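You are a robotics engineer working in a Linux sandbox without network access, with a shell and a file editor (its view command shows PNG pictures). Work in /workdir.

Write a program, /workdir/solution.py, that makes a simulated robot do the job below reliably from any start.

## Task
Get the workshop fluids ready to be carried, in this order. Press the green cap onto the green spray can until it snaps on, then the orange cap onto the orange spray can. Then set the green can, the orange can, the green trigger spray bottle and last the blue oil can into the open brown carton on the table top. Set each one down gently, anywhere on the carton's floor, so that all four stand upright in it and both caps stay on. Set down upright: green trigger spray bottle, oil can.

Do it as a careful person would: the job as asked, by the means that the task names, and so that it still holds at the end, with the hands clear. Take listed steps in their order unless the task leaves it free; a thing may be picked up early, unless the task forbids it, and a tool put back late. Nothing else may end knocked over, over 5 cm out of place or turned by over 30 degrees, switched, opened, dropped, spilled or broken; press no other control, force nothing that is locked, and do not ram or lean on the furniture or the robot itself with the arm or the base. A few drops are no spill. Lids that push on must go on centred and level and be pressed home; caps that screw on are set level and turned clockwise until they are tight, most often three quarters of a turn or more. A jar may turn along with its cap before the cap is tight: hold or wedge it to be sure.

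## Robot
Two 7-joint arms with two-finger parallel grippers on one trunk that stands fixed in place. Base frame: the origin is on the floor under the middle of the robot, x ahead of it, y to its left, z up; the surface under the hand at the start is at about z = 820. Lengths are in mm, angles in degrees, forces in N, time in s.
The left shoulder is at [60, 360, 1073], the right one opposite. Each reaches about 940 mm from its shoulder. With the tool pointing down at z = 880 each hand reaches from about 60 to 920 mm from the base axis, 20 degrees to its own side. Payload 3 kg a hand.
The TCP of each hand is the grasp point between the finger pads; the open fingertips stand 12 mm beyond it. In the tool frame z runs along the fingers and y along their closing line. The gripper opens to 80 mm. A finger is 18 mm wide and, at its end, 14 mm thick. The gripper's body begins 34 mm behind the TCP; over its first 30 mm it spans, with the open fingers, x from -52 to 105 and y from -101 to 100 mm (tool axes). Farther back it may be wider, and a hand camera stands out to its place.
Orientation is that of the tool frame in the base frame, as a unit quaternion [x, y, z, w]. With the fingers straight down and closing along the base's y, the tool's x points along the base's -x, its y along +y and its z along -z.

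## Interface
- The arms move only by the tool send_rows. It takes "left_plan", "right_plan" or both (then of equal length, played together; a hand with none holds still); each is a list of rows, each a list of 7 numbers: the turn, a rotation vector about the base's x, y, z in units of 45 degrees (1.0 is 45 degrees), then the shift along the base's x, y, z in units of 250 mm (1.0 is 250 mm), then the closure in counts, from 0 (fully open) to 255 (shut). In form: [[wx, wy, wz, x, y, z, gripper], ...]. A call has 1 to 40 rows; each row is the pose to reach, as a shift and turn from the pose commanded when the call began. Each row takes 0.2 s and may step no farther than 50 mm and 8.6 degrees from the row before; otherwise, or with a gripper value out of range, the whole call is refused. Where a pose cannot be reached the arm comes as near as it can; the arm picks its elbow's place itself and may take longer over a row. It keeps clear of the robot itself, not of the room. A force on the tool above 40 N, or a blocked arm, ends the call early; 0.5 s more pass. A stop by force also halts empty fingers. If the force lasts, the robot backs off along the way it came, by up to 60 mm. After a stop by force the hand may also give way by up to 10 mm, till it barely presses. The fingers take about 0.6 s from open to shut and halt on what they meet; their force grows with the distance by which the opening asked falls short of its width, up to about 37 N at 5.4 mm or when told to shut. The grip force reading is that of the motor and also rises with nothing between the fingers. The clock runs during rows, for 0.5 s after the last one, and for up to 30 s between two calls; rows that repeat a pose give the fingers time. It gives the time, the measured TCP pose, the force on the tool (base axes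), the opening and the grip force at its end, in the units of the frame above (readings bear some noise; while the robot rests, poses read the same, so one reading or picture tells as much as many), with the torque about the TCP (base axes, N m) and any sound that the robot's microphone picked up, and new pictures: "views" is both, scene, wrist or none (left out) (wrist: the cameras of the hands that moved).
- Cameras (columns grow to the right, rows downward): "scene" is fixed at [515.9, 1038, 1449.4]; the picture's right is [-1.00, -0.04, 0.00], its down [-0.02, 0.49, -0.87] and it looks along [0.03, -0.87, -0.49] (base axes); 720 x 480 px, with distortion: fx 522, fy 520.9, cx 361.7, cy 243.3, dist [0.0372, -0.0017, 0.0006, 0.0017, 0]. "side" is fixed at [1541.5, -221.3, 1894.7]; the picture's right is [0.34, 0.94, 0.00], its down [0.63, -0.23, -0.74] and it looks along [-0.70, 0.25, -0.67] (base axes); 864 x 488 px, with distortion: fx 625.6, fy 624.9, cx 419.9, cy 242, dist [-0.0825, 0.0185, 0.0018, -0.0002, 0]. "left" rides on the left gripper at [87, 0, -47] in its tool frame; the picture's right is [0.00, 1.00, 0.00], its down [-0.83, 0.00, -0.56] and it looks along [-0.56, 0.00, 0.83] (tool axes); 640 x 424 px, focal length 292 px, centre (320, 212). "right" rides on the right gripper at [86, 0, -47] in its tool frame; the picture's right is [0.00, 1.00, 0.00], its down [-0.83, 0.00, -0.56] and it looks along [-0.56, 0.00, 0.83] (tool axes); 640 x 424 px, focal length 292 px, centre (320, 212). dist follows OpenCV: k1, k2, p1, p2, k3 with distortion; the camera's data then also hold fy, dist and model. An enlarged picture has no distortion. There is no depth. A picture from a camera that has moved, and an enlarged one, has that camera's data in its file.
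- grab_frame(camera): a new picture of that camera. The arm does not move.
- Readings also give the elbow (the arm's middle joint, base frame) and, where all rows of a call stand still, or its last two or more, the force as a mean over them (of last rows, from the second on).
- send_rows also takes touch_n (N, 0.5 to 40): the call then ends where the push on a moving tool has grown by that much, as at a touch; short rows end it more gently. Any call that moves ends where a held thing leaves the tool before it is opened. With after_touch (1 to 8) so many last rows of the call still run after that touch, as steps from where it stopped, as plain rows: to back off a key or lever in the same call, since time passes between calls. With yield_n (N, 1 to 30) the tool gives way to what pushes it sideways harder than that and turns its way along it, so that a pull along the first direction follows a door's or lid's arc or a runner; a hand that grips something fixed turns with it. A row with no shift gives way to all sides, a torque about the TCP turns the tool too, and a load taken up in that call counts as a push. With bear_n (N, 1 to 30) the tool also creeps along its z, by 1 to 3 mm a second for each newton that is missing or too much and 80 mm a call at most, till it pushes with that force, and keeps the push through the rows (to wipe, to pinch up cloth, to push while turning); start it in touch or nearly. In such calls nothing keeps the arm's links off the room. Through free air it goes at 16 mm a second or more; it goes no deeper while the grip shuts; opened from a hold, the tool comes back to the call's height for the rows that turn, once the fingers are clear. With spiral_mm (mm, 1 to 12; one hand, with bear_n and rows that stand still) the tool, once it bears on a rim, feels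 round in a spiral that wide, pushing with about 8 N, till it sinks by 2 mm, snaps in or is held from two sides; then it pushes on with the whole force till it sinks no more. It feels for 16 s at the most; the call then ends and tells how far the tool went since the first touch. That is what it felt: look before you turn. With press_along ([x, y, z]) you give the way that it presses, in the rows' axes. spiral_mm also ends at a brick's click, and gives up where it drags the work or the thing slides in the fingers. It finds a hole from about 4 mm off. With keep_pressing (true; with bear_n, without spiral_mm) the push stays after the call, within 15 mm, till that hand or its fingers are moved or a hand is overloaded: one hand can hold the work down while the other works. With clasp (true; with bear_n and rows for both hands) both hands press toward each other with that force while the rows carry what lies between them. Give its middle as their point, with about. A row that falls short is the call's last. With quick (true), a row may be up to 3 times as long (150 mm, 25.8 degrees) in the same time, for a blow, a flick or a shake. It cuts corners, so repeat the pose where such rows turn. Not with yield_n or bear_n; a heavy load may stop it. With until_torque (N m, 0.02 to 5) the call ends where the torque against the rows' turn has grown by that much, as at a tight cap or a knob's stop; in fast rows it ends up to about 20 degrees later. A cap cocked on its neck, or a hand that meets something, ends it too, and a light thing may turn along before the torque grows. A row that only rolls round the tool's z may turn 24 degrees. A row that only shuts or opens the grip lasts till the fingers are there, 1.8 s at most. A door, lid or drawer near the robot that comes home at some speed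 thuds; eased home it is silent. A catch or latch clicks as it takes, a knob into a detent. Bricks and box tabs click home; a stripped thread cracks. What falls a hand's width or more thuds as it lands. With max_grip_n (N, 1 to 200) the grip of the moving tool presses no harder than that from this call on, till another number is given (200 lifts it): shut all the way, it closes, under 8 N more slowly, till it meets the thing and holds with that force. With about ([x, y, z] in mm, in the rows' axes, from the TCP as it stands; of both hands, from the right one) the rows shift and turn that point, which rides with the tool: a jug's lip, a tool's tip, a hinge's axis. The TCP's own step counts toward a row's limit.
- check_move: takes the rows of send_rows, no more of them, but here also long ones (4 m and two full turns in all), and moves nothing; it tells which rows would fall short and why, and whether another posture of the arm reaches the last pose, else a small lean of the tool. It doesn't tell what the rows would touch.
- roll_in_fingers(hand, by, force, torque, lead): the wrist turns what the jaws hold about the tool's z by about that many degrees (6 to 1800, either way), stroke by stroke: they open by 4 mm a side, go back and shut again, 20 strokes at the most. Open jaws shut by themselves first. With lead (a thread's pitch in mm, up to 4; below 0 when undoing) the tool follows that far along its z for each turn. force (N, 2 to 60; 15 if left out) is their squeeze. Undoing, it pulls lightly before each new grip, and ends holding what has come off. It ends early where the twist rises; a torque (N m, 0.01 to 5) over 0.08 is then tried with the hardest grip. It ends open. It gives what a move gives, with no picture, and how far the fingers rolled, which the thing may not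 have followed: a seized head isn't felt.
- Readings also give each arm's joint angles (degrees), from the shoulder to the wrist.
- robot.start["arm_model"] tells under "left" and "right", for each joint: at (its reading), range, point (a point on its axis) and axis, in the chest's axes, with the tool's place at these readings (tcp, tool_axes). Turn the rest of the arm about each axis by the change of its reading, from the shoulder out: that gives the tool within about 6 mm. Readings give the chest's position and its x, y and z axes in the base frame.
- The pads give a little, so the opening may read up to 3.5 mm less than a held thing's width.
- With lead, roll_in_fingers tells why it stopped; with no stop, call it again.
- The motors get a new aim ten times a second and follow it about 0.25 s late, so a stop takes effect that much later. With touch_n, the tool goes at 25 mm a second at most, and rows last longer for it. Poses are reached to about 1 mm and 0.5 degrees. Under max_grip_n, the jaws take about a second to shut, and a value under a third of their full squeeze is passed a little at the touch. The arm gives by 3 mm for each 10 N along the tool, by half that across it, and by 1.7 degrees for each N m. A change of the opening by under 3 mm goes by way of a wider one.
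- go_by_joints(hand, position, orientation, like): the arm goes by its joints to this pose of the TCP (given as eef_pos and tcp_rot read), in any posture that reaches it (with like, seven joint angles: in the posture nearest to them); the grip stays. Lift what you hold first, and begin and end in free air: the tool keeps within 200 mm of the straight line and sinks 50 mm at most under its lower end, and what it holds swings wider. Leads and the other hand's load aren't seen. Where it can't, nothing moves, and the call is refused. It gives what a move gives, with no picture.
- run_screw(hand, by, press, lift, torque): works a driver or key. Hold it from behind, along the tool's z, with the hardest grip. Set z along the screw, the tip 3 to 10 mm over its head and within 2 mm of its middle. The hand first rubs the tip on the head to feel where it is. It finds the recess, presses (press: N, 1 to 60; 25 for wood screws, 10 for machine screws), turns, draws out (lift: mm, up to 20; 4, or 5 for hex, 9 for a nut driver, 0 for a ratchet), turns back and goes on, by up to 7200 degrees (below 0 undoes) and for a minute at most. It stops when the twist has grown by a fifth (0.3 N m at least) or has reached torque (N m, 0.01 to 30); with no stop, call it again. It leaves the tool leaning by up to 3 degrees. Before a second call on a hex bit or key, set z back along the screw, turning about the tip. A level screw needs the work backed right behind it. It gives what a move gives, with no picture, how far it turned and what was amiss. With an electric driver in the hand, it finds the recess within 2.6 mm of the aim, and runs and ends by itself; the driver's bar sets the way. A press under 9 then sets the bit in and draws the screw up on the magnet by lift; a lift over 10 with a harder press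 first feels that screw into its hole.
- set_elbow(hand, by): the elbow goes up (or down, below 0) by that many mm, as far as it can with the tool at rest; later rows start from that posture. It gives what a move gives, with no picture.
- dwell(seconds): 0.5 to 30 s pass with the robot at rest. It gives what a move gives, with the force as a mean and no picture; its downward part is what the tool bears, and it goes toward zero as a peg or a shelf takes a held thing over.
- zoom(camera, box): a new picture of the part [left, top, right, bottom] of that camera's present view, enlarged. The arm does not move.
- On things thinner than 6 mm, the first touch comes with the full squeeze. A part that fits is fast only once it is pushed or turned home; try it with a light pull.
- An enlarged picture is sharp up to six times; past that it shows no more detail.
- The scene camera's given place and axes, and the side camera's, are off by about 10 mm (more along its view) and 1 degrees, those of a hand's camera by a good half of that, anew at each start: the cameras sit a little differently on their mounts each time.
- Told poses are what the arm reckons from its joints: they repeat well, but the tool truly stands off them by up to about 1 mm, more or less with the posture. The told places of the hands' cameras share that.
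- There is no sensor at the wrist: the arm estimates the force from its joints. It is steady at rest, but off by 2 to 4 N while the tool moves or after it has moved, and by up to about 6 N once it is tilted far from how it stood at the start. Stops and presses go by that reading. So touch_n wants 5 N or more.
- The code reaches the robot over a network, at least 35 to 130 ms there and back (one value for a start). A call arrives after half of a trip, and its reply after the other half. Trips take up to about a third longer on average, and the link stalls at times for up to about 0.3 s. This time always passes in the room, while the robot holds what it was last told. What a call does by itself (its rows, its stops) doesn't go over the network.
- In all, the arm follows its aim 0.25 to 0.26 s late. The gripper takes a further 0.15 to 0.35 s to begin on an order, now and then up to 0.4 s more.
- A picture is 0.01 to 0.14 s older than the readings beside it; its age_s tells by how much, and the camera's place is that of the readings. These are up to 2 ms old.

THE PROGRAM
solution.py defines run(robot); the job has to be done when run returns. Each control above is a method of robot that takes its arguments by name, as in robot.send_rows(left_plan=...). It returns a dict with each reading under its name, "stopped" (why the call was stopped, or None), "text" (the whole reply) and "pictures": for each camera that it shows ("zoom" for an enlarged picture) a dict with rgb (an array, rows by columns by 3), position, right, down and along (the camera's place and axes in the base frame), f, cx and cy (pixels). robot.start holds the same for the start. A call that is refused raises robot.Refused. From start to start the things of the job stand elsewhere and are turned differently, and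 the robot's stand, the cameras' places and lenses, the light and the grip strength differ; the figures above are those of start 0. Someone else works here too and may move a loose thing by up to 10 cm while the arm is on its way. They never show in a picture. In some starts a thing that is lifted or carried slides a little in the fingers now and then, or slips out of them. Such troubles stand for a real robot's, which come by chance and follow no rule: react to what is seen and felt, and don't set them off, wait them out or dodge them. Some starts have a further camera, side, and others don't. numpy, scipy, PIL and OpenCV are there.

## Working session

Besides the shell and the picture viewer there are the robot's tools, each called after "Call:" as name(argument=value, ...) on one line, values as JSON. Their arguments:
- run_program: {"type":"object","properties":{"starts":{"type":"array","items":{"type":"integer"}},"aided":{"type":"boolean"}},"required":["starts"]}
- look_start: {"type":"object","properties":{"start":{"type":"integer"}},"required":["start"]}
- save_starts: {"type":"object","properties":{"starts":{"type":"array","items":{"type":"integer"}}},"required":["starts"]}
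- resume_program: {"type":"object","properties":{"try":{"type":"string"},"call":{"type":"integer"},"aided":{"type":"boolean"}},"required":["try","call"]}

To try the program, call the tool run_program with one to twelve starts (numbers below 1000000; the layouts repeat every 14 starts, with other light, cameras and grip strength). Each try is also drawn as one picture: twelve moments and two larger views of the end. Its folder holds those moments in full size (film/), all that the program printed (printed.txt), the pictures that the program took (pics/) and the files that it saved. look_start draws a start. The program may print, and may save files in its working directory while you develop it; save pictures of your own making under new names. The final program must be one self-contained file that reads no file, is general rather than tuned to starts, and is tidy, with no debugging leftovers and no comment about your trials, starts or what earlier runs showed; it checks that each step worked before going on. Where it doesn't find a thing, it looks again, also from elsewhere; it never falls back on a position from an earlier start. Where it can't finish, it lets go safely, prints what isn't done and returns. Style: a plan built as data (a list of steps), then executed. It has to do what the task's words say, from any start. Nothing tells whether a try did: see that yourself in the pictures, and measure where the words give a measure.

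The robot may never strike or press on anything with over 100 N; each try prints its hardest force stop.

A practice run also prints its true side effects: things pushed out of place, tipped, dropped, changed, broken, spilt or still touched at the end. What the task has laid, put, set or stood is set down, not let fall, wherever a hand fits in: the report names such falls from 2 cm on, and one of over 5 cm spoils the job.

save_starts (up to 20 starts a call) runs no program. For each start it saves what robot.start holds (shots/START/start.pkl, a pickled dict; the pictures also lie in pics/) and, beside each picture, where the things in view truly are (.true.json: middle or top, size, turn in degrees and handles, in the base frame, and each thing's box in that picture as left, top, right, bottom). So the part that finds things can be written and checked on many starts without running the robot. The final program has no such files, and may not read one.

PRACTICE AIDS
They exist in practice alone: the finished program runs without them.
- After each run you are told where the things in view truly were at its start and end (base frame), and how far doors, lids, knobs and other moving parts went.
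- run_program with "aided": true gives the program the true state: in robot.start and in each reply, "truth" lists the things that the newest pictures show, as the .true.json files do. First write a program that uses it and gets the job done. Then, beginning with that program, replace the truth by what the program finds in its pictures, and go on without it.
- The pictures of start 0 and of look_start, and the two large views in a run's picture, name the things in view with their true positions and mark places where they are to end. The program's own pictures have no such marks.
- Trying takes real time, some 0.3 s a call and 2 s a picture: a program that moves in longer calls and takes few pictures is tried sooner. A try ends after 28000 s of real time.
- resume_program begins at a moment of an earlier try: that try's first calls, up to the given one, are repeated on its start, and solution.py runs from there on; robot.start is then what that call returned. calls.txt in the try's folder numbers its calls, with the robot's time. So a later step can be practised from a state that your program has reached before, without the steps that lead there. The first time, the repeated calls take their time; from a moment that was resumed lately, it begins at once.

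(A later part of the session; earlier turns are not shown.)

```bash
cd /workdir; cat parts/p1_shapes.py parts/p2_things.py parts/p3_arm.py
```

```text
"""Caps two spray cans and packs them, a spray bottle and an oil can into a carton.

The hand cameras survey the bench and calibrate themselves on it. Every thing is found by
fitting a small 3D model to the pictures, and is looked at again just before it is touched.
Lengths are in mm, angles in degrees. A tool pose is (x, y, z, yaw, lean): with yaw and lean 0
the fingers point straight down and close along y; a lean swings them toward the yaw's heading.
"""
import itertools
from collections import namedtuple
from dataclasses import dataclass, field, replace
from functools import cached_property

import cv2
import numpy as np
from scipy.optimize import least_squares
from scipy.spatial import ConvexHull
from scipy.spatial.transform import Rotation

TABLE = 820.0
UP = np.array([0.0, 0.0, 1.0])
SIDES = {"left": 1, "right": -1}


class Trouble(Exception):
    """A step did not work out."""


# ---------------------------------------------------------------- geometry

def about_z(angle):
    a = np.radians(angle)
    c, s, o = np.cos(a), np.sin(a), np.zeros_like(a)
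    return np.stack([c, -s, o, s, c, o, o, o, o + 1], -1).reshape(np.shape(a) + (3, 3))


def about_y(angle):
    a = np.radians(angle)
    c, s, o = np.cos(a), np.sin(a), np.zeros_like(a)
    return np.stack([c, o, s, o, o + 1, o, -s, o, c], -1).reshape(np.shape(a) + (3, 3))


def tool_axes(pose):
    pose = np.asarray(pose, float)
    return about_z(pose[..., 3]) @ about_y(180 - pose[..., 4])


def wrap(angle):
    return (angle + 180) % 360 - 180


def unit(v):
    return v / np.maximum(np.linalg.norm(v, axis=-1, keepdims=True), 1e-9)


CORNERS = np.array(list(itertools.product((-1, 1), repeat=3)))
BALL = unit(np.array([point for point in itertools.product((-1, 0, 1), repeat=3) if any(point)]))


def dot(a, b):
    return (a * b).sum(-1)


def ramp(value, zero, one):
    return np.clip((value - zero) / (one - zero), 0, 1)


def raised(pose, by):
    return np.asarray(pose, float) + [0, 0, by, 0, 0]


def sampled(waypoints, mm, degrees):
    """Poses along straight legs, no farther apart than the given steps."""
    poses = [np.asarray(waypoints[0], float)]
    for a, b in zip(waypoints, waypoints[1:]):
        d = np.subtract(b, a)
        count = int(np.ceil(max(np.linalg.norm(d[:3]) / mm, np.linalg.norm(d[3:]) / degrees, 1)))
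        poses += [a + d * k / count for k in range(1, count + 1)]
    return np.array(poses)


def solid(x, y, z, corner=0.0):
    """A box given by three ranges, with its upright edges rounded."""
    ranges = np.array([x, y, z], float)
    return np.r_[ranges.mean(1), (ranges[:, 1] - ranges[:, 0]) / 2, corner]


def drum(radius, bottom, top):
    return solid((-radius, radius), (-radius, radius), (bottom, top), radius)


def solid_distance(solids, points):
    """Signed distance from points to the nearest of the solids."""
    best = np.inf
    for cx, cy, cz, a, b, c, corner in np.float32(solids):
        x = np.abs(points[..., 0] - cx) - a + corner
        y = np.abs(points[..., 1] - cy) - b + corner
        z = np.abs(points[..., 2] - cz) - c
        flat = np.hypot(np.maximum(x, 0), np.maximum(y, 0)) + np.minimum(np.maximum(x, y), 0) - corner
        best = np.minimum(best, np.hypot(np.maximum(flat, 0), np.maximum(z, 0))
                          + np.minimum(np.maximum(flat, z), 0))
    return best


def solid_points(solids):
    """Points that fill the solids out to their surfaces."""
    points = []
    for box in solids:
        centre, half, corner = box[:3], box[3:6], box[6]
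        axes = [np.linspace(-h, h, int(2 * h / step) + 2) for h, step in zip(half, (11, 11, 22))]
        grid = np.stack(np.meshgrid(*axes), -1).reshape(-1, 3)
        core = np.clip(grid[:, :2], corner - half[:2], half[:2] - corner)
        out = grid[:, :2] - core
        grid[:, :2] = core + unit(out) * np.minimum(np.linalg.norm(out, axis=1, keepdims=True), corner)
        points.append(centre + grid)
    return np.concatenate(points)


def clearance(solids, places, axes, points, enough=40.0):
    """The gap, up to `enough`, between the points and the solids in each of several poses."""
    places, axes = np.float32(places).reshape(-1, 3), np.float32(axes).reshape(-1, 3, 3)
    points = np.float32(points)
    low = np.min([s[:3] - s[3:6] for s in solids], 0) - enough
    high = np.max([s[:3] + s[3:6] for s in solids], 0) + enough
    gaps = np.full(len(places), enough)
    for i, (place, turn) in enumerate(zip(places, axes)):
        local = (points - place) @ turn
        local = local[((local > low) & (local < high)).all(1)]
        if len(local):
            gaps[i] = min(enough, solid_distance(solids, local).min())
    return gaps

# ---------------------------------------------------------------- the things

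class Part:
    """A convex piece of one colour."""

    def __init__(self, colour, points):
        self.colour, self.points = colour, np.asarray(points, float)
        self.hue = "grey" if colour == "white" else colour
        self.faces = np.unique(ConvexHull(self.points).equations.round(4), axis=0)
        self.centre = (self.points.min(0) + self.points.max(0)) / 2
        self.radius = np.linalg.norm(self.points - self.centre, axis=1).max()

    def depths(self, eye, rays):
        """How far along each unit ray from the eye the part begins; infinite where the ray misses it."""
        depths, toward = np.full(len(rays), np.inf), self.centre - eye
        near = np.flatnonzero(dot(toward, toward) - (rays @ toward) ** 2 < self.radius ** 2)
        if len(near):
            slopes = rays[near] @ self.faces[:, :3].T
            crossings = -(self.faces @ np.r_[eye, 1]) / np.where(slopes == 0, 1e-9, slopes)
            enter = np.where(slopes < 0, crossings, 0).max(1)
            depths[near] = np.where(enter < np.where(slopes < 0, np.inf, crossings).min(1), enter, np.inf)
        return depths


# A grasp gives, for the upright thing, the height on its axis at which the fingers aim, the tool's yaw
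# against the thing's (None on a round thing), the tool's lean, and how far the TCP stays short of the axis.
Grasp = namedtuple("Grasp", "height yaw lean short", defaults=[0])
# A mark is a place on a model where a hue or an edge is looked for.
Mark = namedtuple("Mark", "channel point weight tangent")


class Kind:
    """A model: parts and sharp lines for the eye, solids for keeping clear, and for the hand
    the width in the fingers, the grasps when it is upright and those when it has toppled."""

    def __init__(self, parts, solids, lines=(), width=0, grasps=(), rescues=()):
        self.parts, self.solids, self.lines = parts, solids, lines
        self.width, self.grasps, self.rescues = width, grasps, rescues
        self.cloud = solid_points(solids)
        self.round = all(box[3] == box[6] for box in solids)

    @cached_property
    def marks(self):
        """Marks along the sharp lines, and in and around the parts of each hue."""
        marks = []
        for line in self.lines:
            points = sampled(np.array(line, float), 9, 1)
            marks += [Mark("edges", (a + b) / 2, 2 / len(points) / len(self.lines), unit(b - a))
                      for a, b in itertools.pairwise(points)]
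        grid = np.stack(np.meshgrid(*[np.arange(-186, 240, 12.0)] * 3), -1).reshape(-1, 3)
        grid = np.random.default_rng(0).permutation(grid[(solid_distance(self.solids, grid) < 22) & (grid[:, 2] > 0)])
        for hue in HUES:
            parts = [part for part in self.parts if part.hue == hue]
            if parts:
                gap = np.min([(grid @ part.faces[:, :3].T + part.faces[:, 3]).max(1) for part in parts], 0)
                inside, around = [part.centre for part in parts] + list(grid[gap < -1.5]), grid[(gap > 8) & (gap < 20)]
                for points, weight in ((inside[:60], 1), (around[:60], -0.7)):
                    marks += [Mark(hue, point, weight / len(points), None) for point in points]
        return marks


HUES = ("green", "orange", "blue", "yellow", "grey")
VIVID = HUES[:4]
CAP_HEIGHT, CAP_SEAT = 45.0, 130.0
CARTON_HALF = np.array([160.0, 100.0])
CARTON_HEIGHT, CARTON_WALL = 90.0, 3.0


def lathe(colour, *rings):
    """A part from rings (height, radius) or (height, radius along x, radius along y)."""
    a = np.linspace(0, 2 * np.pi, 40, endpoint=False)
    return Part(colour, np.concatenate([
        np.stack([ring[1] * np.cos(a), ring[-1] * np.sin(a), np.full_like(a, ring[0])], 1) for ring in rings]))


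def slab(colour, half_width, *outline):
    """A part from its side view, a list of (x, z)."""
    return Part(colour, np.array([(x, y, z) for x, z in outline for y in (-half_width, half_width)], float))


def strip(colour, half_width, half_thickness, *line):
    """A chain of parts along a line of (x, z)."""
    parts = []
    for a, b in itertools.pairwise(np.array(line, float)):
        n = half_thickness * unit(b - a)[::-1] * [1, -1]
        parts.append(slab(colour, half_width, a + n, a - n, b + n, b - n))
    return parts


def tube(colour, *line):
    """A chain of parts along a line of (x, z, radius)."""
    return [Part(colour, np.concatenate([[x, 0, z] + r * BALL for x, z, r in pair]))
            for pair in itertools.pairwise(line)]


def ring(height, radius):
    return [(radius * np.cos(a), radius * np.sin(a), height) for a in np.linspace(0, 2 * np.pi, 25)]


def cap_part(colour, foot):
    return lathe(colour, (foot, 32.8), (foot + 41, 31.9), (foot + 44, 30.6), (foot + 45, 28))


def both_ways(*grasps):
    """Grasps given as (height, lean, short), leaning one way and the other."""
    return [Grasp(height, None, side * lean, short)
            for height, lean, short in grasps for side in ((1, -1) if lean else (1,))]


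def cap_grasps(foot):
    return both_ways(*((foot + height, lean, 0) for height, lean in ((20, 0), (23, 15), (28, 28), (30, 34), (32, 40))))


def cap_kind(colour):
    rescues = both_ways((31, 32, 0), (30, 58, 6), (22, 90, 7), (15, 122, 6), (14, 148, 0))
    return Kind([cap_part(colour, 0)], [drum(33, 0, 46)], [], 66, cap_grasps(0), rescues)


def can_kind(colour=None):
    body = lathe("label", (0.5, 32.7), (126, 32.7))
    if colour:
        return Kind([body, lathe("metal", (126, 32.1), (130, 31.8)), cap_part(colour, CAP_SEAT)],
                    [drum(33, 0, 176)], [], 66, cap_grasps(CAP_SEAT), both_ways((105, 90, 7), (160, 58, 6)))
    dome = lathe("metal", (126, 32), (130, 31), (135, 28.7), (141, 25.5), (146, 20), (150, 16.5))
    return Kind([body, dome, lathe("plastic", (151, 8), (160.5, 8), (161.5, 7))],
                [drum(33, 0, 140), drum(18, 0, 162)], [ring(1, 32.5), ring(127, 32), ring(149, 16.5)],
                66, both_ways((116, 62, 6)), both_ways((105, 90, 7), (116, 62, 6)))


def bottle_kind():
    parts = [lathe("green", (0, 39, 24), (5, 41, 26), (19, 41, 26)), lathe("label", (19, 41, 26), (63, 41, 26)),
             lathe("green", (63, 41, 26), (76, 41, 26), (90, 37, 24), (100, 32, 22), (133, 14, 14)),
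             lathe("green", (133, 13.5), (160, 13.5)), lathe("yellow", (160, 16.5), (181, 16.5)),
             lathe("yellow", (181, 11), (192, 11)),
             slab("white", 11.5, (-46, 223.5), (-11, 222.5), (-11, 192), (-46, 202)),
             slab("white", 11.5, (-11, 222.5), (22, 221.5), (31, 214.5), (39, 183), (33, 180), (-11, 192)),
             slab("yellow", 8, (-59, 222), (-46, 222), (-46, 206), (-59, 206)),
             *strip("yellow", 5, 4.5, (-36, 199), (-43, 172), (-41, 156))]
    grasps = [Grasp(206, yaw, side * lean) for yaw, side in ((0, -1), (180, 1)) for lean in (0, -12, 15, 30, 42)]
    solids = [solid((-42, 42), (-27, 27), (0, 115), 20), solid((-59, 40), (-15, 15), (0, 225))]
    return Kind(parts, solids, [], 25, grasps, both_ways((140, 88, 2)))


def oil_can_kind():
    parts = [lathe("blue", (0, 37), (3, 38.5), (68, 38.5), (97, 17)), lathe("brass", (97, 19.5), (110, 19.5), (115, 9)),
             lathe("brass", (115, 8.5), (131, 8.5)),
             *tube("brass", (-4, 133, 4.3), (-11, 147, 4.3), (-20, 159, 4.1), (-30, 168.5, 4), (-42, 176, 3.8),
                   (-56, 181, 3.6), (-78, 183.5, 3.2), (-100, 184, 2.7), (-121, 182, 2.2)),
             *strip("metal", 6.2, 0.8, (9, 128), (27, 132), (45, 128), (60, 121)),
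             *strip("blue", 6, 1, (19, 107), (45, 104), (58, 99), (63, 85), (63, 35), (55, 25), (39, 18))]
    solids = [drum(39, 0, 85), drum(24, 0, 115), solid((-10, 65), (-8, 8), (0, 134)),
              solid((-45, 0), (-5, 5), (130, 180)), solid((-123, -40), (-5, 5), (170, 187))]
    grasps = [Grasp(131, yaw, side * lean) for yaw, side in ((0, -1), (180, 1)) for lean in (30, 38)]
    return Kind(parts, solids, [[(-60, 0, 183), (-120, 0, 183)]], 17, grasps)


def carton_kind():
    (a, b), t, height = CARTON_HALF, CARTON_WALL, (0, CARTON_HEIGHT)
    walls = [solid((-a, a), (b - t, b), height), solid((-a, a), (-b, t - b), height),
             solid((a - t, a), (-b, b), height), solid((-a, t - a), (-b, b), height)]
    rim = [(x * (a - t / 2), y * (b - t / 2), CARTON_HEIGHT) for x, y in ((1, 1), (-1, 1), (-1, -1), (1, -1), (1, 1))]
    return Kind([Part("brown", wall[:3] + wall[3:6] * CORNERS) for wall in walls], walls, [rim])


CAPS = {"green can": "green cap", "orange can": "orange cap"}
BARE_CAN = can_kind()
CAPPED = {"green can": can_kind("green"), "orange can": can_kind("orange")}
KINDS = {"carton": carton_kind(), "spray bottle": bottle_kind(), "oil can": oil_can_kind(),
         "green can": BARE_CAN, "orange can": BARE_CAN,
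         "green cap": cap_kind("green"), "orange cap": cap_kind("orange")}


@dataclass
class Thing:
    """A thing with the middle of its foot at `place`."""
    name: str
    kind: Kind = field(repr=False)
    place: np.ndarray
    axes: np.ndarray = field(repr=False)

    @property
    def yaw(self):
        return np.degrees(np.arctan2(self.axes[1, 0] - self.axes[0, 1], self.axes[0, 0] + self.axes[1, 1]))

    @property
    def tilt(self):
        return np.degrees(np.arccos(np.clip(self.axes[2, 2], -1, 1)))

    @property
    def is_upright(self):
        return self.tilt < 45

    @property
    def middle(self):
        return self.to_base(self.kind.cloud.mean(0))

    @property
    def bottom(self):
        return self.to_base(self.kind.cloud)[:, 2].min()

    @property
    def is_round(self):
        return bool(self.kind.round and abs(self.axes[2, 2]) > 0.99)

    def moved(self, step):
        """The thing after a shift and a turn (a rotation vector) about its middle."""
        turn = Rotation.from_rotvec(step[3:], degrees=True).as_matrix()
        return replace(self, place=self.middle + step[:3] + turn @ (self.place - self.middle), axes=turn @ self.axes)

    def seen_from(self, place, axes):
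        return replace(self, place=(self.place - place) @ axes, axes=axes.T @ self.axes)

    def to_base(self, points):
        return self.place + points @ self.axes.T

    def to_local(self, points):
        return (points - self.place) @ self.axes

    def obstacle(self):
        """Points that fill the thing and the space under it, which a hand from above cannot enter."""
        points = (self.to_base(self.kind.cloud)[None] - np.arange(0, 200, 22)[:, None, None] * UP).reshape(-1, 3)
        points = points[points[:, 2] > TABLE]
        return points[np.unique(np.floor(points / (5, 5, 20)), axis=0, return_index=True)[1]]


def obstacles(things):
    return np.concatenate([thing.obstacle() for thing in things] + [np.empty((0, 3))])


def in_carton(place, carton):
    return bool((np.abs(carton.to_local(place)[:2]) < CARTON_HALF - 15).all())

# ---------------------------------------------------------------- the arms

# Balls that cover the wrist and the forearm, which bows out to one side: the share of the way
# from the wrist to the elbow, and the offset to that side.
FOREARM = [(0, 15), (0, 85), (0.2, 30), (0.2, 75), (0.4, 40), (0.6, 0)]
FOREARM_RADIUS = 70.0


def hand_solids(opening):
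    """The fingers, the gripper's body, its camera and the wrist, in the tool frame."""
    half = opening / 2
    solids = [solid((-24, 24), (-102, 102), (-62, -34), 12), solid((-31, 31), (-103, 103), (-112, -62), 15),
              solid((-53, 110), (-19, 19), (-100, -43)), solid((-44, 44), (-104, 104), (-152, -108), 35),
              drum(48, -260, -150)]
    for side in (1, -1):
        solids.append(solid((-10, 10), sorted((side * half, side * (half + 16))), (-12, 12)))
        solids.append(solid((-11, 11), sorted((side * half, side * (half + 27))), (-34, -12)))
    return solids


class Kinematics:
    """Judges tool poses by the posture that one arm needs for them, with its elbow up."""

    def __init__(self, start, hand):
        model = start["arm_model"][hand]
        point, axis = np.array(model["point"]), np.array(model["axis"])
        self.side = SIDES[hand]
        self.shoulder = start["chest position"] + point[1] @ np.array(start["chest axes"])
        self.upper = np.linalg.norm(point[3] - point[1])
        self.fore = np.linalg.norm(point[4] - point[3])
        self.skew = np.arccos(abs(dot(unit(point[4] - point[3]), axis[4])))
        self.offset = np.linalg.norm(np.cross(model["tcp"] - point[5], axis[6]))
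        self.length = abs(dot(model["tcp"] - point[5], axis[6]))
        self.roll_range = model["range"][6]

    def heading(self, place):
        d = np.asarray(place)[..., :2] - self.shoulder[:2]
        return np.degrees(np.arctan2(d[..., 1], d[..., 0]))

    def posture(self, poses):
        """Balls that cover the wrist and forearm, the arm's stretch and the three wrist angles."""
        poses = np.asarray(poses, float)
        axes = tool_axes(poses)
        along = axes[..., 2]
        flange = poses[..., :3] - self.length * along
        forearm = unit((flange - self.shoulder) * [1, 1, 0])
        for _ in range(6):
            out = unit(forearm - dot(forearm, along)[..., None] * along)
            wrist = flange - self.offset * out
            span = wrist - self.shoulder
            stretch = np.linalg.norm(span, axis=-1)
            ahead = unit(span * [1, 1, 0])
            cosine = (stretch ** 2 + self.fore ** 2 - self.upper ** 2) / (2 * stretch * self.fore)
            slope = (np.arcsin(span[..., 2] / stretch) - np.arccos(np.clip(cosine, -1, 1)))[..., None]
            elbow = wrist - self.fore * (ahead * np.cos(slope) + UP * np.sin(slope))
            forearm = ahead * np.cos(slope - self.skew) + UP * np.sin(slope - self.skew)
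        bend = np.degrees(np.arccos(np.clip(dot(forearm, along), -1, 1)))
        hinge = unit(np.cross(forearm, along))
        twist = np.degrees(np.arccos(np.clip(dot(hinge, np.cross(UP, ahead)), -1, 1)))
        rough = poses[..., 3] - self.heading(poses)
        exact = np.degrees(np.arctan2(-dot(out, axes[..., 1]), -dot(out, axes[..., 0])))
        balls = np.stack([wrist + share * (elbow - wrist) - bulge * self.side * hinge
                          for share, bulge in FOREARM], -2)
        return balls, stretch, twist, bend, self.side * (rough + wrap(exact - rough))

    def strain(self, poses):
        """0 for a comfortable pose, growing toward the arm's limits and infinite beyond them."""
        _, stretch, twist, bend, roll = self.posture(poses)
        room = np.stack([(self.upper + self.fore - 5 - stretch) / 60, (stretch - 265) / 80,
                         (bend - 14) / 25, (160 - bend) / 25, (110 - twist) / 50,
                         (roll - self.roll_range[0] - 10) / 30, (self.roll_range[1] - 10 - roll) / 30])
        return np.where((room > 0).all(0), (np.maximum(1 - room, 0) ** 2).sum(0), np.inf)

    def clearance(self, poses, opening, points):
        """The gap between the points and the hand, wrist and forearm in each pose."""
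        poses = np.reshape(poses, (-1, 5))
        gaps = clearance(hand_solids(opening), poses[:, :3], tool_axes(poses), points)
        balls = self.posture(poses)[0]
        gaps = np.minimum(gaps, balls[..., 2].min(1) - FOREARM_RADIUS - TABLE)
        for i, j in np.argwhere(balls[..., 2] < np.max(points[:, 2], initial=0) + 110):
            gaps[i] = min(gaps[i], np.linalg.norm(points - balls[i, j], axis=1).min() - FOREARM_RADIUS)
        return gaps
```

```bash
cd /workdir; cat parts/p4_plan.py
```

```text
# ---------------------------------------------------------------- motion planning

Option = namedtuple("Option", "cost hand grasp pose")
Stage = namedtuple("Stage", "options cells height clashes")

OPEN = 80.0
HOVER = 85.0
CARRY = CARTON_HEIGHT + 28
LEAST_GAP = 6.0
WALL_GAP = 15.0
CLASH = 100.0
YAW_STEPS = np.arange(0, 360, 15)
HAND_CLOUD = solid_points(hand_solids(OPEN))


def crowding(gap):
    """The cost of a gap: nothing when it is wide, infinite when it is too narrow."""
    return np.where(gap >= LEAST_GAP, 3 * (np.maximum(30 - gap, 0) / 24) ** 2, np.inf)


def carried(load, poses):
    """The place and axes at each tool pose of a load, which is a thing given in the tool frame."""
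    axes = tool_axes(poses)
    return poses[..., :3] + axes @ load.place, axes @ load.axes


def upright_grasp(load):
    """The grasp in which the load stands upright."""
    lean = np.degrees(np.arctan2(-load.axes[0, 2], -load.axes[2, 2]))
    upright = Thing(load.name, load.kind, *carried(load, np.array([0, 0, 0, 0, lean])))
    return Grasp(-upright.place[2], None if load.kind.round else -upright.yaw, lean)


def pose_over(load, foot, yaw, lying=False):
    """The tool pose with this yaw that stands the load upright with its foot there, or lays it there."""
    lean = upright_grasp(load).lean
    pose = np.array([0, 0, 0, yaw, lean - lying * np.copysign(90, lean)])
    pose[:3] = foot + lying * load.kind.width / 2 * UP - carried(load, pose)[0]
    return pose


def grip_poses(thing, grasp):
    """The tool poses that take a resting thing in this grasp, with the closing line level."""
    if thing.is_round:
        yaws = np.arange(0, 360, 5)
    elif thing.is_upright:
        yaws = [thing.yaw + grasp.yaw]
    else:
        yaws = [np.degrees(np.arctan2(thing.axes[1, 2], thing.axes[0, 2])) + 180 * (grasp.lean < 0)]
    lean = grasp.lean - np.copysign(thing.tilt, grasp.lean)
    poses = np.array([(*thing.to_base(grasp.height * UP), yaw, lean) for yaw in yaws])
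    poses[:, :3] -= grasp.short * tool_axes(poses)[..., 2]
    return poses


def past_the_cap(pose):
    """A pose above that of a press, from which the camera sees the can past the held cap."""
    return raised(pose, HOVER) + [*(about_z(pose[3]) @ [max(20 - pose[4], 0), 0, 0]), 0, 0]


def hand_points(pose):
    return pose[:3] + HAND_CLOUD @ tool_axes(pose).T


def standing_at(thing, option):
    """The thing as it stands when the tool is at this option's pose."""
    return replace(thing, place=option.pose[:3] - option.grasp.height * UP,
                   axes=about_z(option.pose[3] - (option.grasp.yaw or 0)))


class FloorPlan:
    """Maps over the carton's floor that give the distance to the nearest of some points."""
    CELL = 4.0
    HALF = CARTON_HALF + 70

    def __init__(self, carton):
        self.carton = carton
        self.shape = tuple(np.int32(2 * self.HALF / self.CELL) + 1)

    def cells(self, points):
        return np.int32(np.round((self.carton.to_local(points)[..., :2] + self.HALF) / self.CELL))

    def distances(self, points):
        cells = self.cells(points)
        free = np.ones(self.shape, np.uint8)
        free[tuple(cells[((cells >= 0) & (cells < self.shape)).all(1)].T)] = 0
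        return np.minimum(cv2.distanceTransform(free, cv2.DIST_L2, 5) * self.CELL, 99)


class Planner:
    """Chooses grasps, places in the carton and routes that the arms reach and that touch nothing."""

    def __init__(self, start):
        self.arms = {hand: Kinematics(start, hand) for hand in SIDES}
        self.bare_places = []
        self.setbacks = []    # poses on the way to which something went wrong

    def reachable(self, hand, poses, lift):
        """Those of these poses, alike in height and lean, that can be reached straight from above, with their costs."""
        arm = self.arms[hand]
        if hand_points(poses[0])[:, 2].min() < TABLE + LEAST_GAP:
            return poses[:0], []
        poses = np.concatenate([np.c_[poses[:, :3], wrap(poses[:, 3]) + winding, poses[:, 4]] for winding in (-360, 0, 360)])
        costs = arm.strain(poses) + arm.strain(raised(poses, lift)) + np.abs(poses[:, 4]) / 60
        costs += np.abs(poses[:, 3] - arm.heading(poses)) / 500 + np.maximum(-arm.side * poses[:, 1], 0) / 300
        for setback in self.setbacks:
            costs += 2 * (np.abs(poses - setback) < [25, 25, 25, 25, 10]).all(1)
        return poses[np.isfinite(costs)], costs[np.isfinite(costs)]

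    def reaches(self, hand, grasp, poses, points, lift):
        """Options for those of these poses that the hand can come to, the best first."""
        poses, costs = self.reachable(hand, poses, lift)
        if not len(poses):
            return []
        costs = costs + crowding(self.arms[hand].clearance(poses, OPEN, points))
        return [Option(costs[i], hand, grasp, poses[i]) for i in np.argsort(costs) if np.isfinite(costs[i])]

    def picks(self, thing, points):
        """The best option for each hand and grasp that can take the thing."""
        found = (self.reaches(hand, grasp, grip_poses(thing, grasp), points, CARRY) for hand in SIDES
                 for grasp in (thing.kind.grasps if thing.is_upright else thing.kind.rescues))
        return [options[0] for options in found if options]

    def press(self, hand, grasp, can, points):
        """The best option for pressing a cap that is held in this grasp onto the can, or None."""
        arm = self.arms[hand]
        for option in self.reaches(hand, grasp, raised(grip_poses(can, grasp), CAP_SEAT), points, HOVER):
            view = past_the_cap(option.pose)
            if np.isfinite(arm.strain(view)) and arm.clearance(view, 66, points)[0] > 1.5 * LEAST_GAP:
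                return option
        return None

    def rest(self, hand, load, others):
        """The best option for setting a load on the bench: upright, or a cap also lying so that it can be stood up."""
        arm, points, grasp, options = self.arms[hand], obstacles(others), upright_grasp(load), []
        for lying in (False, True) if load.name in CAPS.values() and abs(grasp.lean) > 70 else (False,):
            poses = np.array([pose_over(load, 0 * UP, yaw, lying) for yaw in YAW_STEPS])
            for place in self.bare_places:
                nearness = 3 * ramp(np.linalg.norm((points - place)[:, :2], axis=1).min(initial=999), 220, 40)
                options += [Option(cost + nearness + 5 * lying, hand, grasp, pose)
                            for pose, cost in zip(*self.reachable(hand, poses + [*place, 0, 0], HOVER))]
        best = Option(np.inf, hand, grasp, None)
        for option in sorted(options, key=lambda option: option.cost)[:150]:
            if option.cost < best.cost - 0.3:
                there = Thing(load.name, load.kind, *carried(load, option.pose))
                cost = option.cost + crowding(min(arm.clearance(option.pose, OPEN, points)[0],
                                                  clearance(load.kind.solids, there.place, there.axes, points)[0]))
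                if cost < best.cost and not there.is_upright:
                    cost += min((pick.cost for pick in self.picks(there, points) if abs(pick.grasp.lean) < 70),
                                default=np.inf) / 2
                if cost < best.cost:
                    best = option._replace(cost=cost)
        return best if np.isfinite(best.cost) else None

    def clearing_picks(self, thing, others):
        """Options for taking a thing so that the same hand can then rest it on the bench, the best first."""
        options = []
        for pick in self.picks(thing, obstacles(others)):
            if rest := self.rest(pick.hand, thing.seen_from(pick.pose[:3], tool_axes(pick.pose)), others):
                options.append(pick._replace(cost=pick.cost + rest.cost))
        return sorted(options, key=lambda option: option.cost)

    def cap_picks(self, cap, can, others):
        """Options for taking a cap so that the same hand can then press it on, the best first."""
        options, around_can = [], obstacles(others)
        for pick in self.picks(cap, obstacles(others + [can])):
            if press := self.press(pick.hand, pick.grasp, can, around_can):
                options.append(pick._replace(cost=pick.cost + press.cost + abs(pick.grasp.lean) / 40))
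        return sorted(options, key=lambda option: option.cost)

    def spots(self, thing, picks, carton, standing):
        """The best option for each place and turn in which the thing can be stood in the carton."""
        room = CARTON_HALF - CARTON_WALL
        cloud = thing.kind.cloud
        grid = np.array(list(itertools.product(np.linspace(0, 1, 9), np.linspace(0, 1, 3))))
        feet = {}
        for turn in YAW_STEPS:
            turned = (cloud @ about_z(turn if thing.kind.grasps[0].yaw is not None else 0).T)
            low = turned[turned[:, 2] < CARTON_HEIGHT + 10, :2]
            first, last = WALL_GAP - room - low.min(0), room - WALL_GAP - low.max(0)
            spots = first + grid * (last - first)
            feet[turn] = carton.to_base(np.c_[spots, np.full(len(spots), CARTON_WALL)])
        options = []
        for pick in picks:
            grasp = pick.grasp
            poses = np.array([(*foot + grasp.height * UP, carton.yaw + turn + (grasp.yaw or 0), grasp.lean)
                              for turn in YAW_STEPS for foot in feet[turn]])
            options += [Option(pick.cost + cost, pick.hand, grasp, pose)
                        for pose, cost in zip(*self.reachable(pick.hand, poses, CARRY))]

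        contents, everything = obstacles(standing), obstacles(standing + [carton])
        best, squeeze = {}, {}
        for option in sorted(options, key=lambda option: option.cost):
            there = standing_at(thing, option)
            key = (*there.place.round(), 0 if option.grasp.yaw is None else round(there.yaw - carton.yaw) % 360)
            if key not in squeeze:
                overhang = (np.abs(carton.to_local(there.to_base(cloud))[:, :2]) - room).max()
                gap = clearance(thing.kind.solids, there.place, there.axes, contents)[0]
                squeeze[key] = float(crowding(gap - 2)) + max(overhang, 0) / 25
            cost, to_beat = option.cost + squeeze[key], best[key].cost if key in best else np.inf
            if cost < to_beat - 0.1:
                cost += crowding(self.arms[option.hand].clearance(option.pose, OPEN, everything)[0])
                if cost < to_beat:
                    best[key] = option._replace(cost=cost)
        return list(best.values())

    def layouts(self, things, picks, carton, standing):
        """Options for the first of these things that leave room for the later ones, the best first.

        A later thing claims the room that it and the hand need at its spot and where it is taken from.
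        A beam search chooses spots for all, so that the earlier things stand clear of those claims.
        """
        plan, stages = FloorPlan(carton), []
        for thing, its_picks in zip(things, picks):
            options = sorted(self.spots(thing, its_picks, carton, standing), key=lambda option: option.cost)
            if not options:
                if not stages:
                    return []
                continue
            placed = [standing_at(thing, option) for option in options]
            clashes = [np.empty((len(stage.options), len(options)), np.float32) for stage in stages]
            top = TABLE + 10 + max((stage.height for stage in stages), default=0)
            at_pick = {pick[1:3]: hand_points(pick.pose) for pick in its_picks}
            for i, (there, option) in enumerate(zip(placed, options) if stages else ()):
                points = np.concatenate([there.to_base(thing.kind.cloud), hand_points(option.pose),
                                         at_pick[option[1:3]]])
                distances = plan.distances(points[points[:, 2] < top])
                for stage, clash in zip(stages, clashes):
                    clash[:, i] = np.minimum(crowding(distances[stage.cells].min(1) - 4), CLASH)
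            for stage, clash in zip(stages, clashes):
                stage.clashes.append(clash)
            outline = cv2.convexHull(np.float32(thing.kind.cloud[:, :2]))[:, 0]
            outline = np.concatenate([np.c_[k * outline, np.zeros(len(outline))] for k in (1, 0.5)])
            cells = np.clip([plan.cells(there.to_base(outline)) for there in placed], 0, np.array(plan.shape) - 1)
            stages.append(Stage(options, (cells[..., 0], cells[..., 1]), thing.kind.cloud[:, 2].max(), []))

        beam = [(0.0, None, [np.float32([option.cost for option in stage.options]) for stage in stages])]
        for stage in stages:
            grown = []
            for total, first, (costs, *later) in beam:
                bounds = total + costs + sum((rest + clash).min(1) for rest, clash in zip(later, stage.clashes))
                for i in np.argsort(bounds)[:40 if first is None else 12]:
                    grown.append((bounds[i], total + costs[i], first or stage.options[i],
                                  [rest + clash[i] for rest, clash in zip(later, stage.clashes)]))
            beam = [branch[1:] for branch in sorted(grown, key=lambda branch: branch[0])[:300]]
        return list({id(first): first for _, first, _ in beam}.values())

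    def route(self, hand, start, goal, load, points):
        """Waypoints up from the start, across and down to the goal, or None if there is no free way."""
        arm = self.arms[hand]
        floor = TABLE + CARRY + max(upright_grasp(load).height if load else 0, 25)

        def gaps(poses):
            gap = arm.clearance(poses, load.kind.width if load else OPEN, points)
            if load:
                gap = np.minimum(gap, clearance(load.kind.solids, *carried(load, poses), points))
            return gap

        across = np.cross(UP, unit((goal[:3] - start[:3]) * [1, 1, 0]))
        inward = unit((arm.shoulder - (start[:3] + goal[:3]) / 2) * [1, 1, 0])
        detours = [0 * across] + [k * across for k in (70, -70, 150, -150)] + [k * inward for k in (90, 200)]
        routes = []
        for up, down, detour, crest, pivot in itertools.product(
                (0, 45, 95, 145), (0, 45, 95, 145), detours, (0, 70, 145), (False, True)):
            first, last = raised(start, max(floor + up - start[2], 0)), raised(goal, max(floor + down - goal[2], 0))
            via = (first + last) / 2 + [*detour, 0, 0]
            via[2] = max(via[2], floor + crest)
            middle = [np.r_[via[:3], first[3:]], np.r_[via[:3], last[3:]]] if pivot else [via]
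            way = np.array([start, first, *middle, last, goal])
            length = np.linalg.norm(np.diff(way[:, :3], axis=0), axis=1).sum()
            routes.append((length + 0.5 * way[:, 2].max() + 0.3 * np.linalg.norm(detour) + 120 * pivot, way))
        routes = {way.round().tobytes(): way for _, way in sorted(routes, key=lambda route: route[0])}.values()
        for wanted in (24, 12, LEAST_GAP):
            for way in routes:
                poses = sampled(way[1:-1], 22, 9)
                moved = np.linalg.norm(poses - start, axis=1) > 25
                if np.isfinite(arm.strain(poses[moved])).all() and all(
                        gaps(poses[k::4]).min(initial=99) >= wanted for k in (2, 0, 1, 3)):
                    return list(way[1:])
        return None
```

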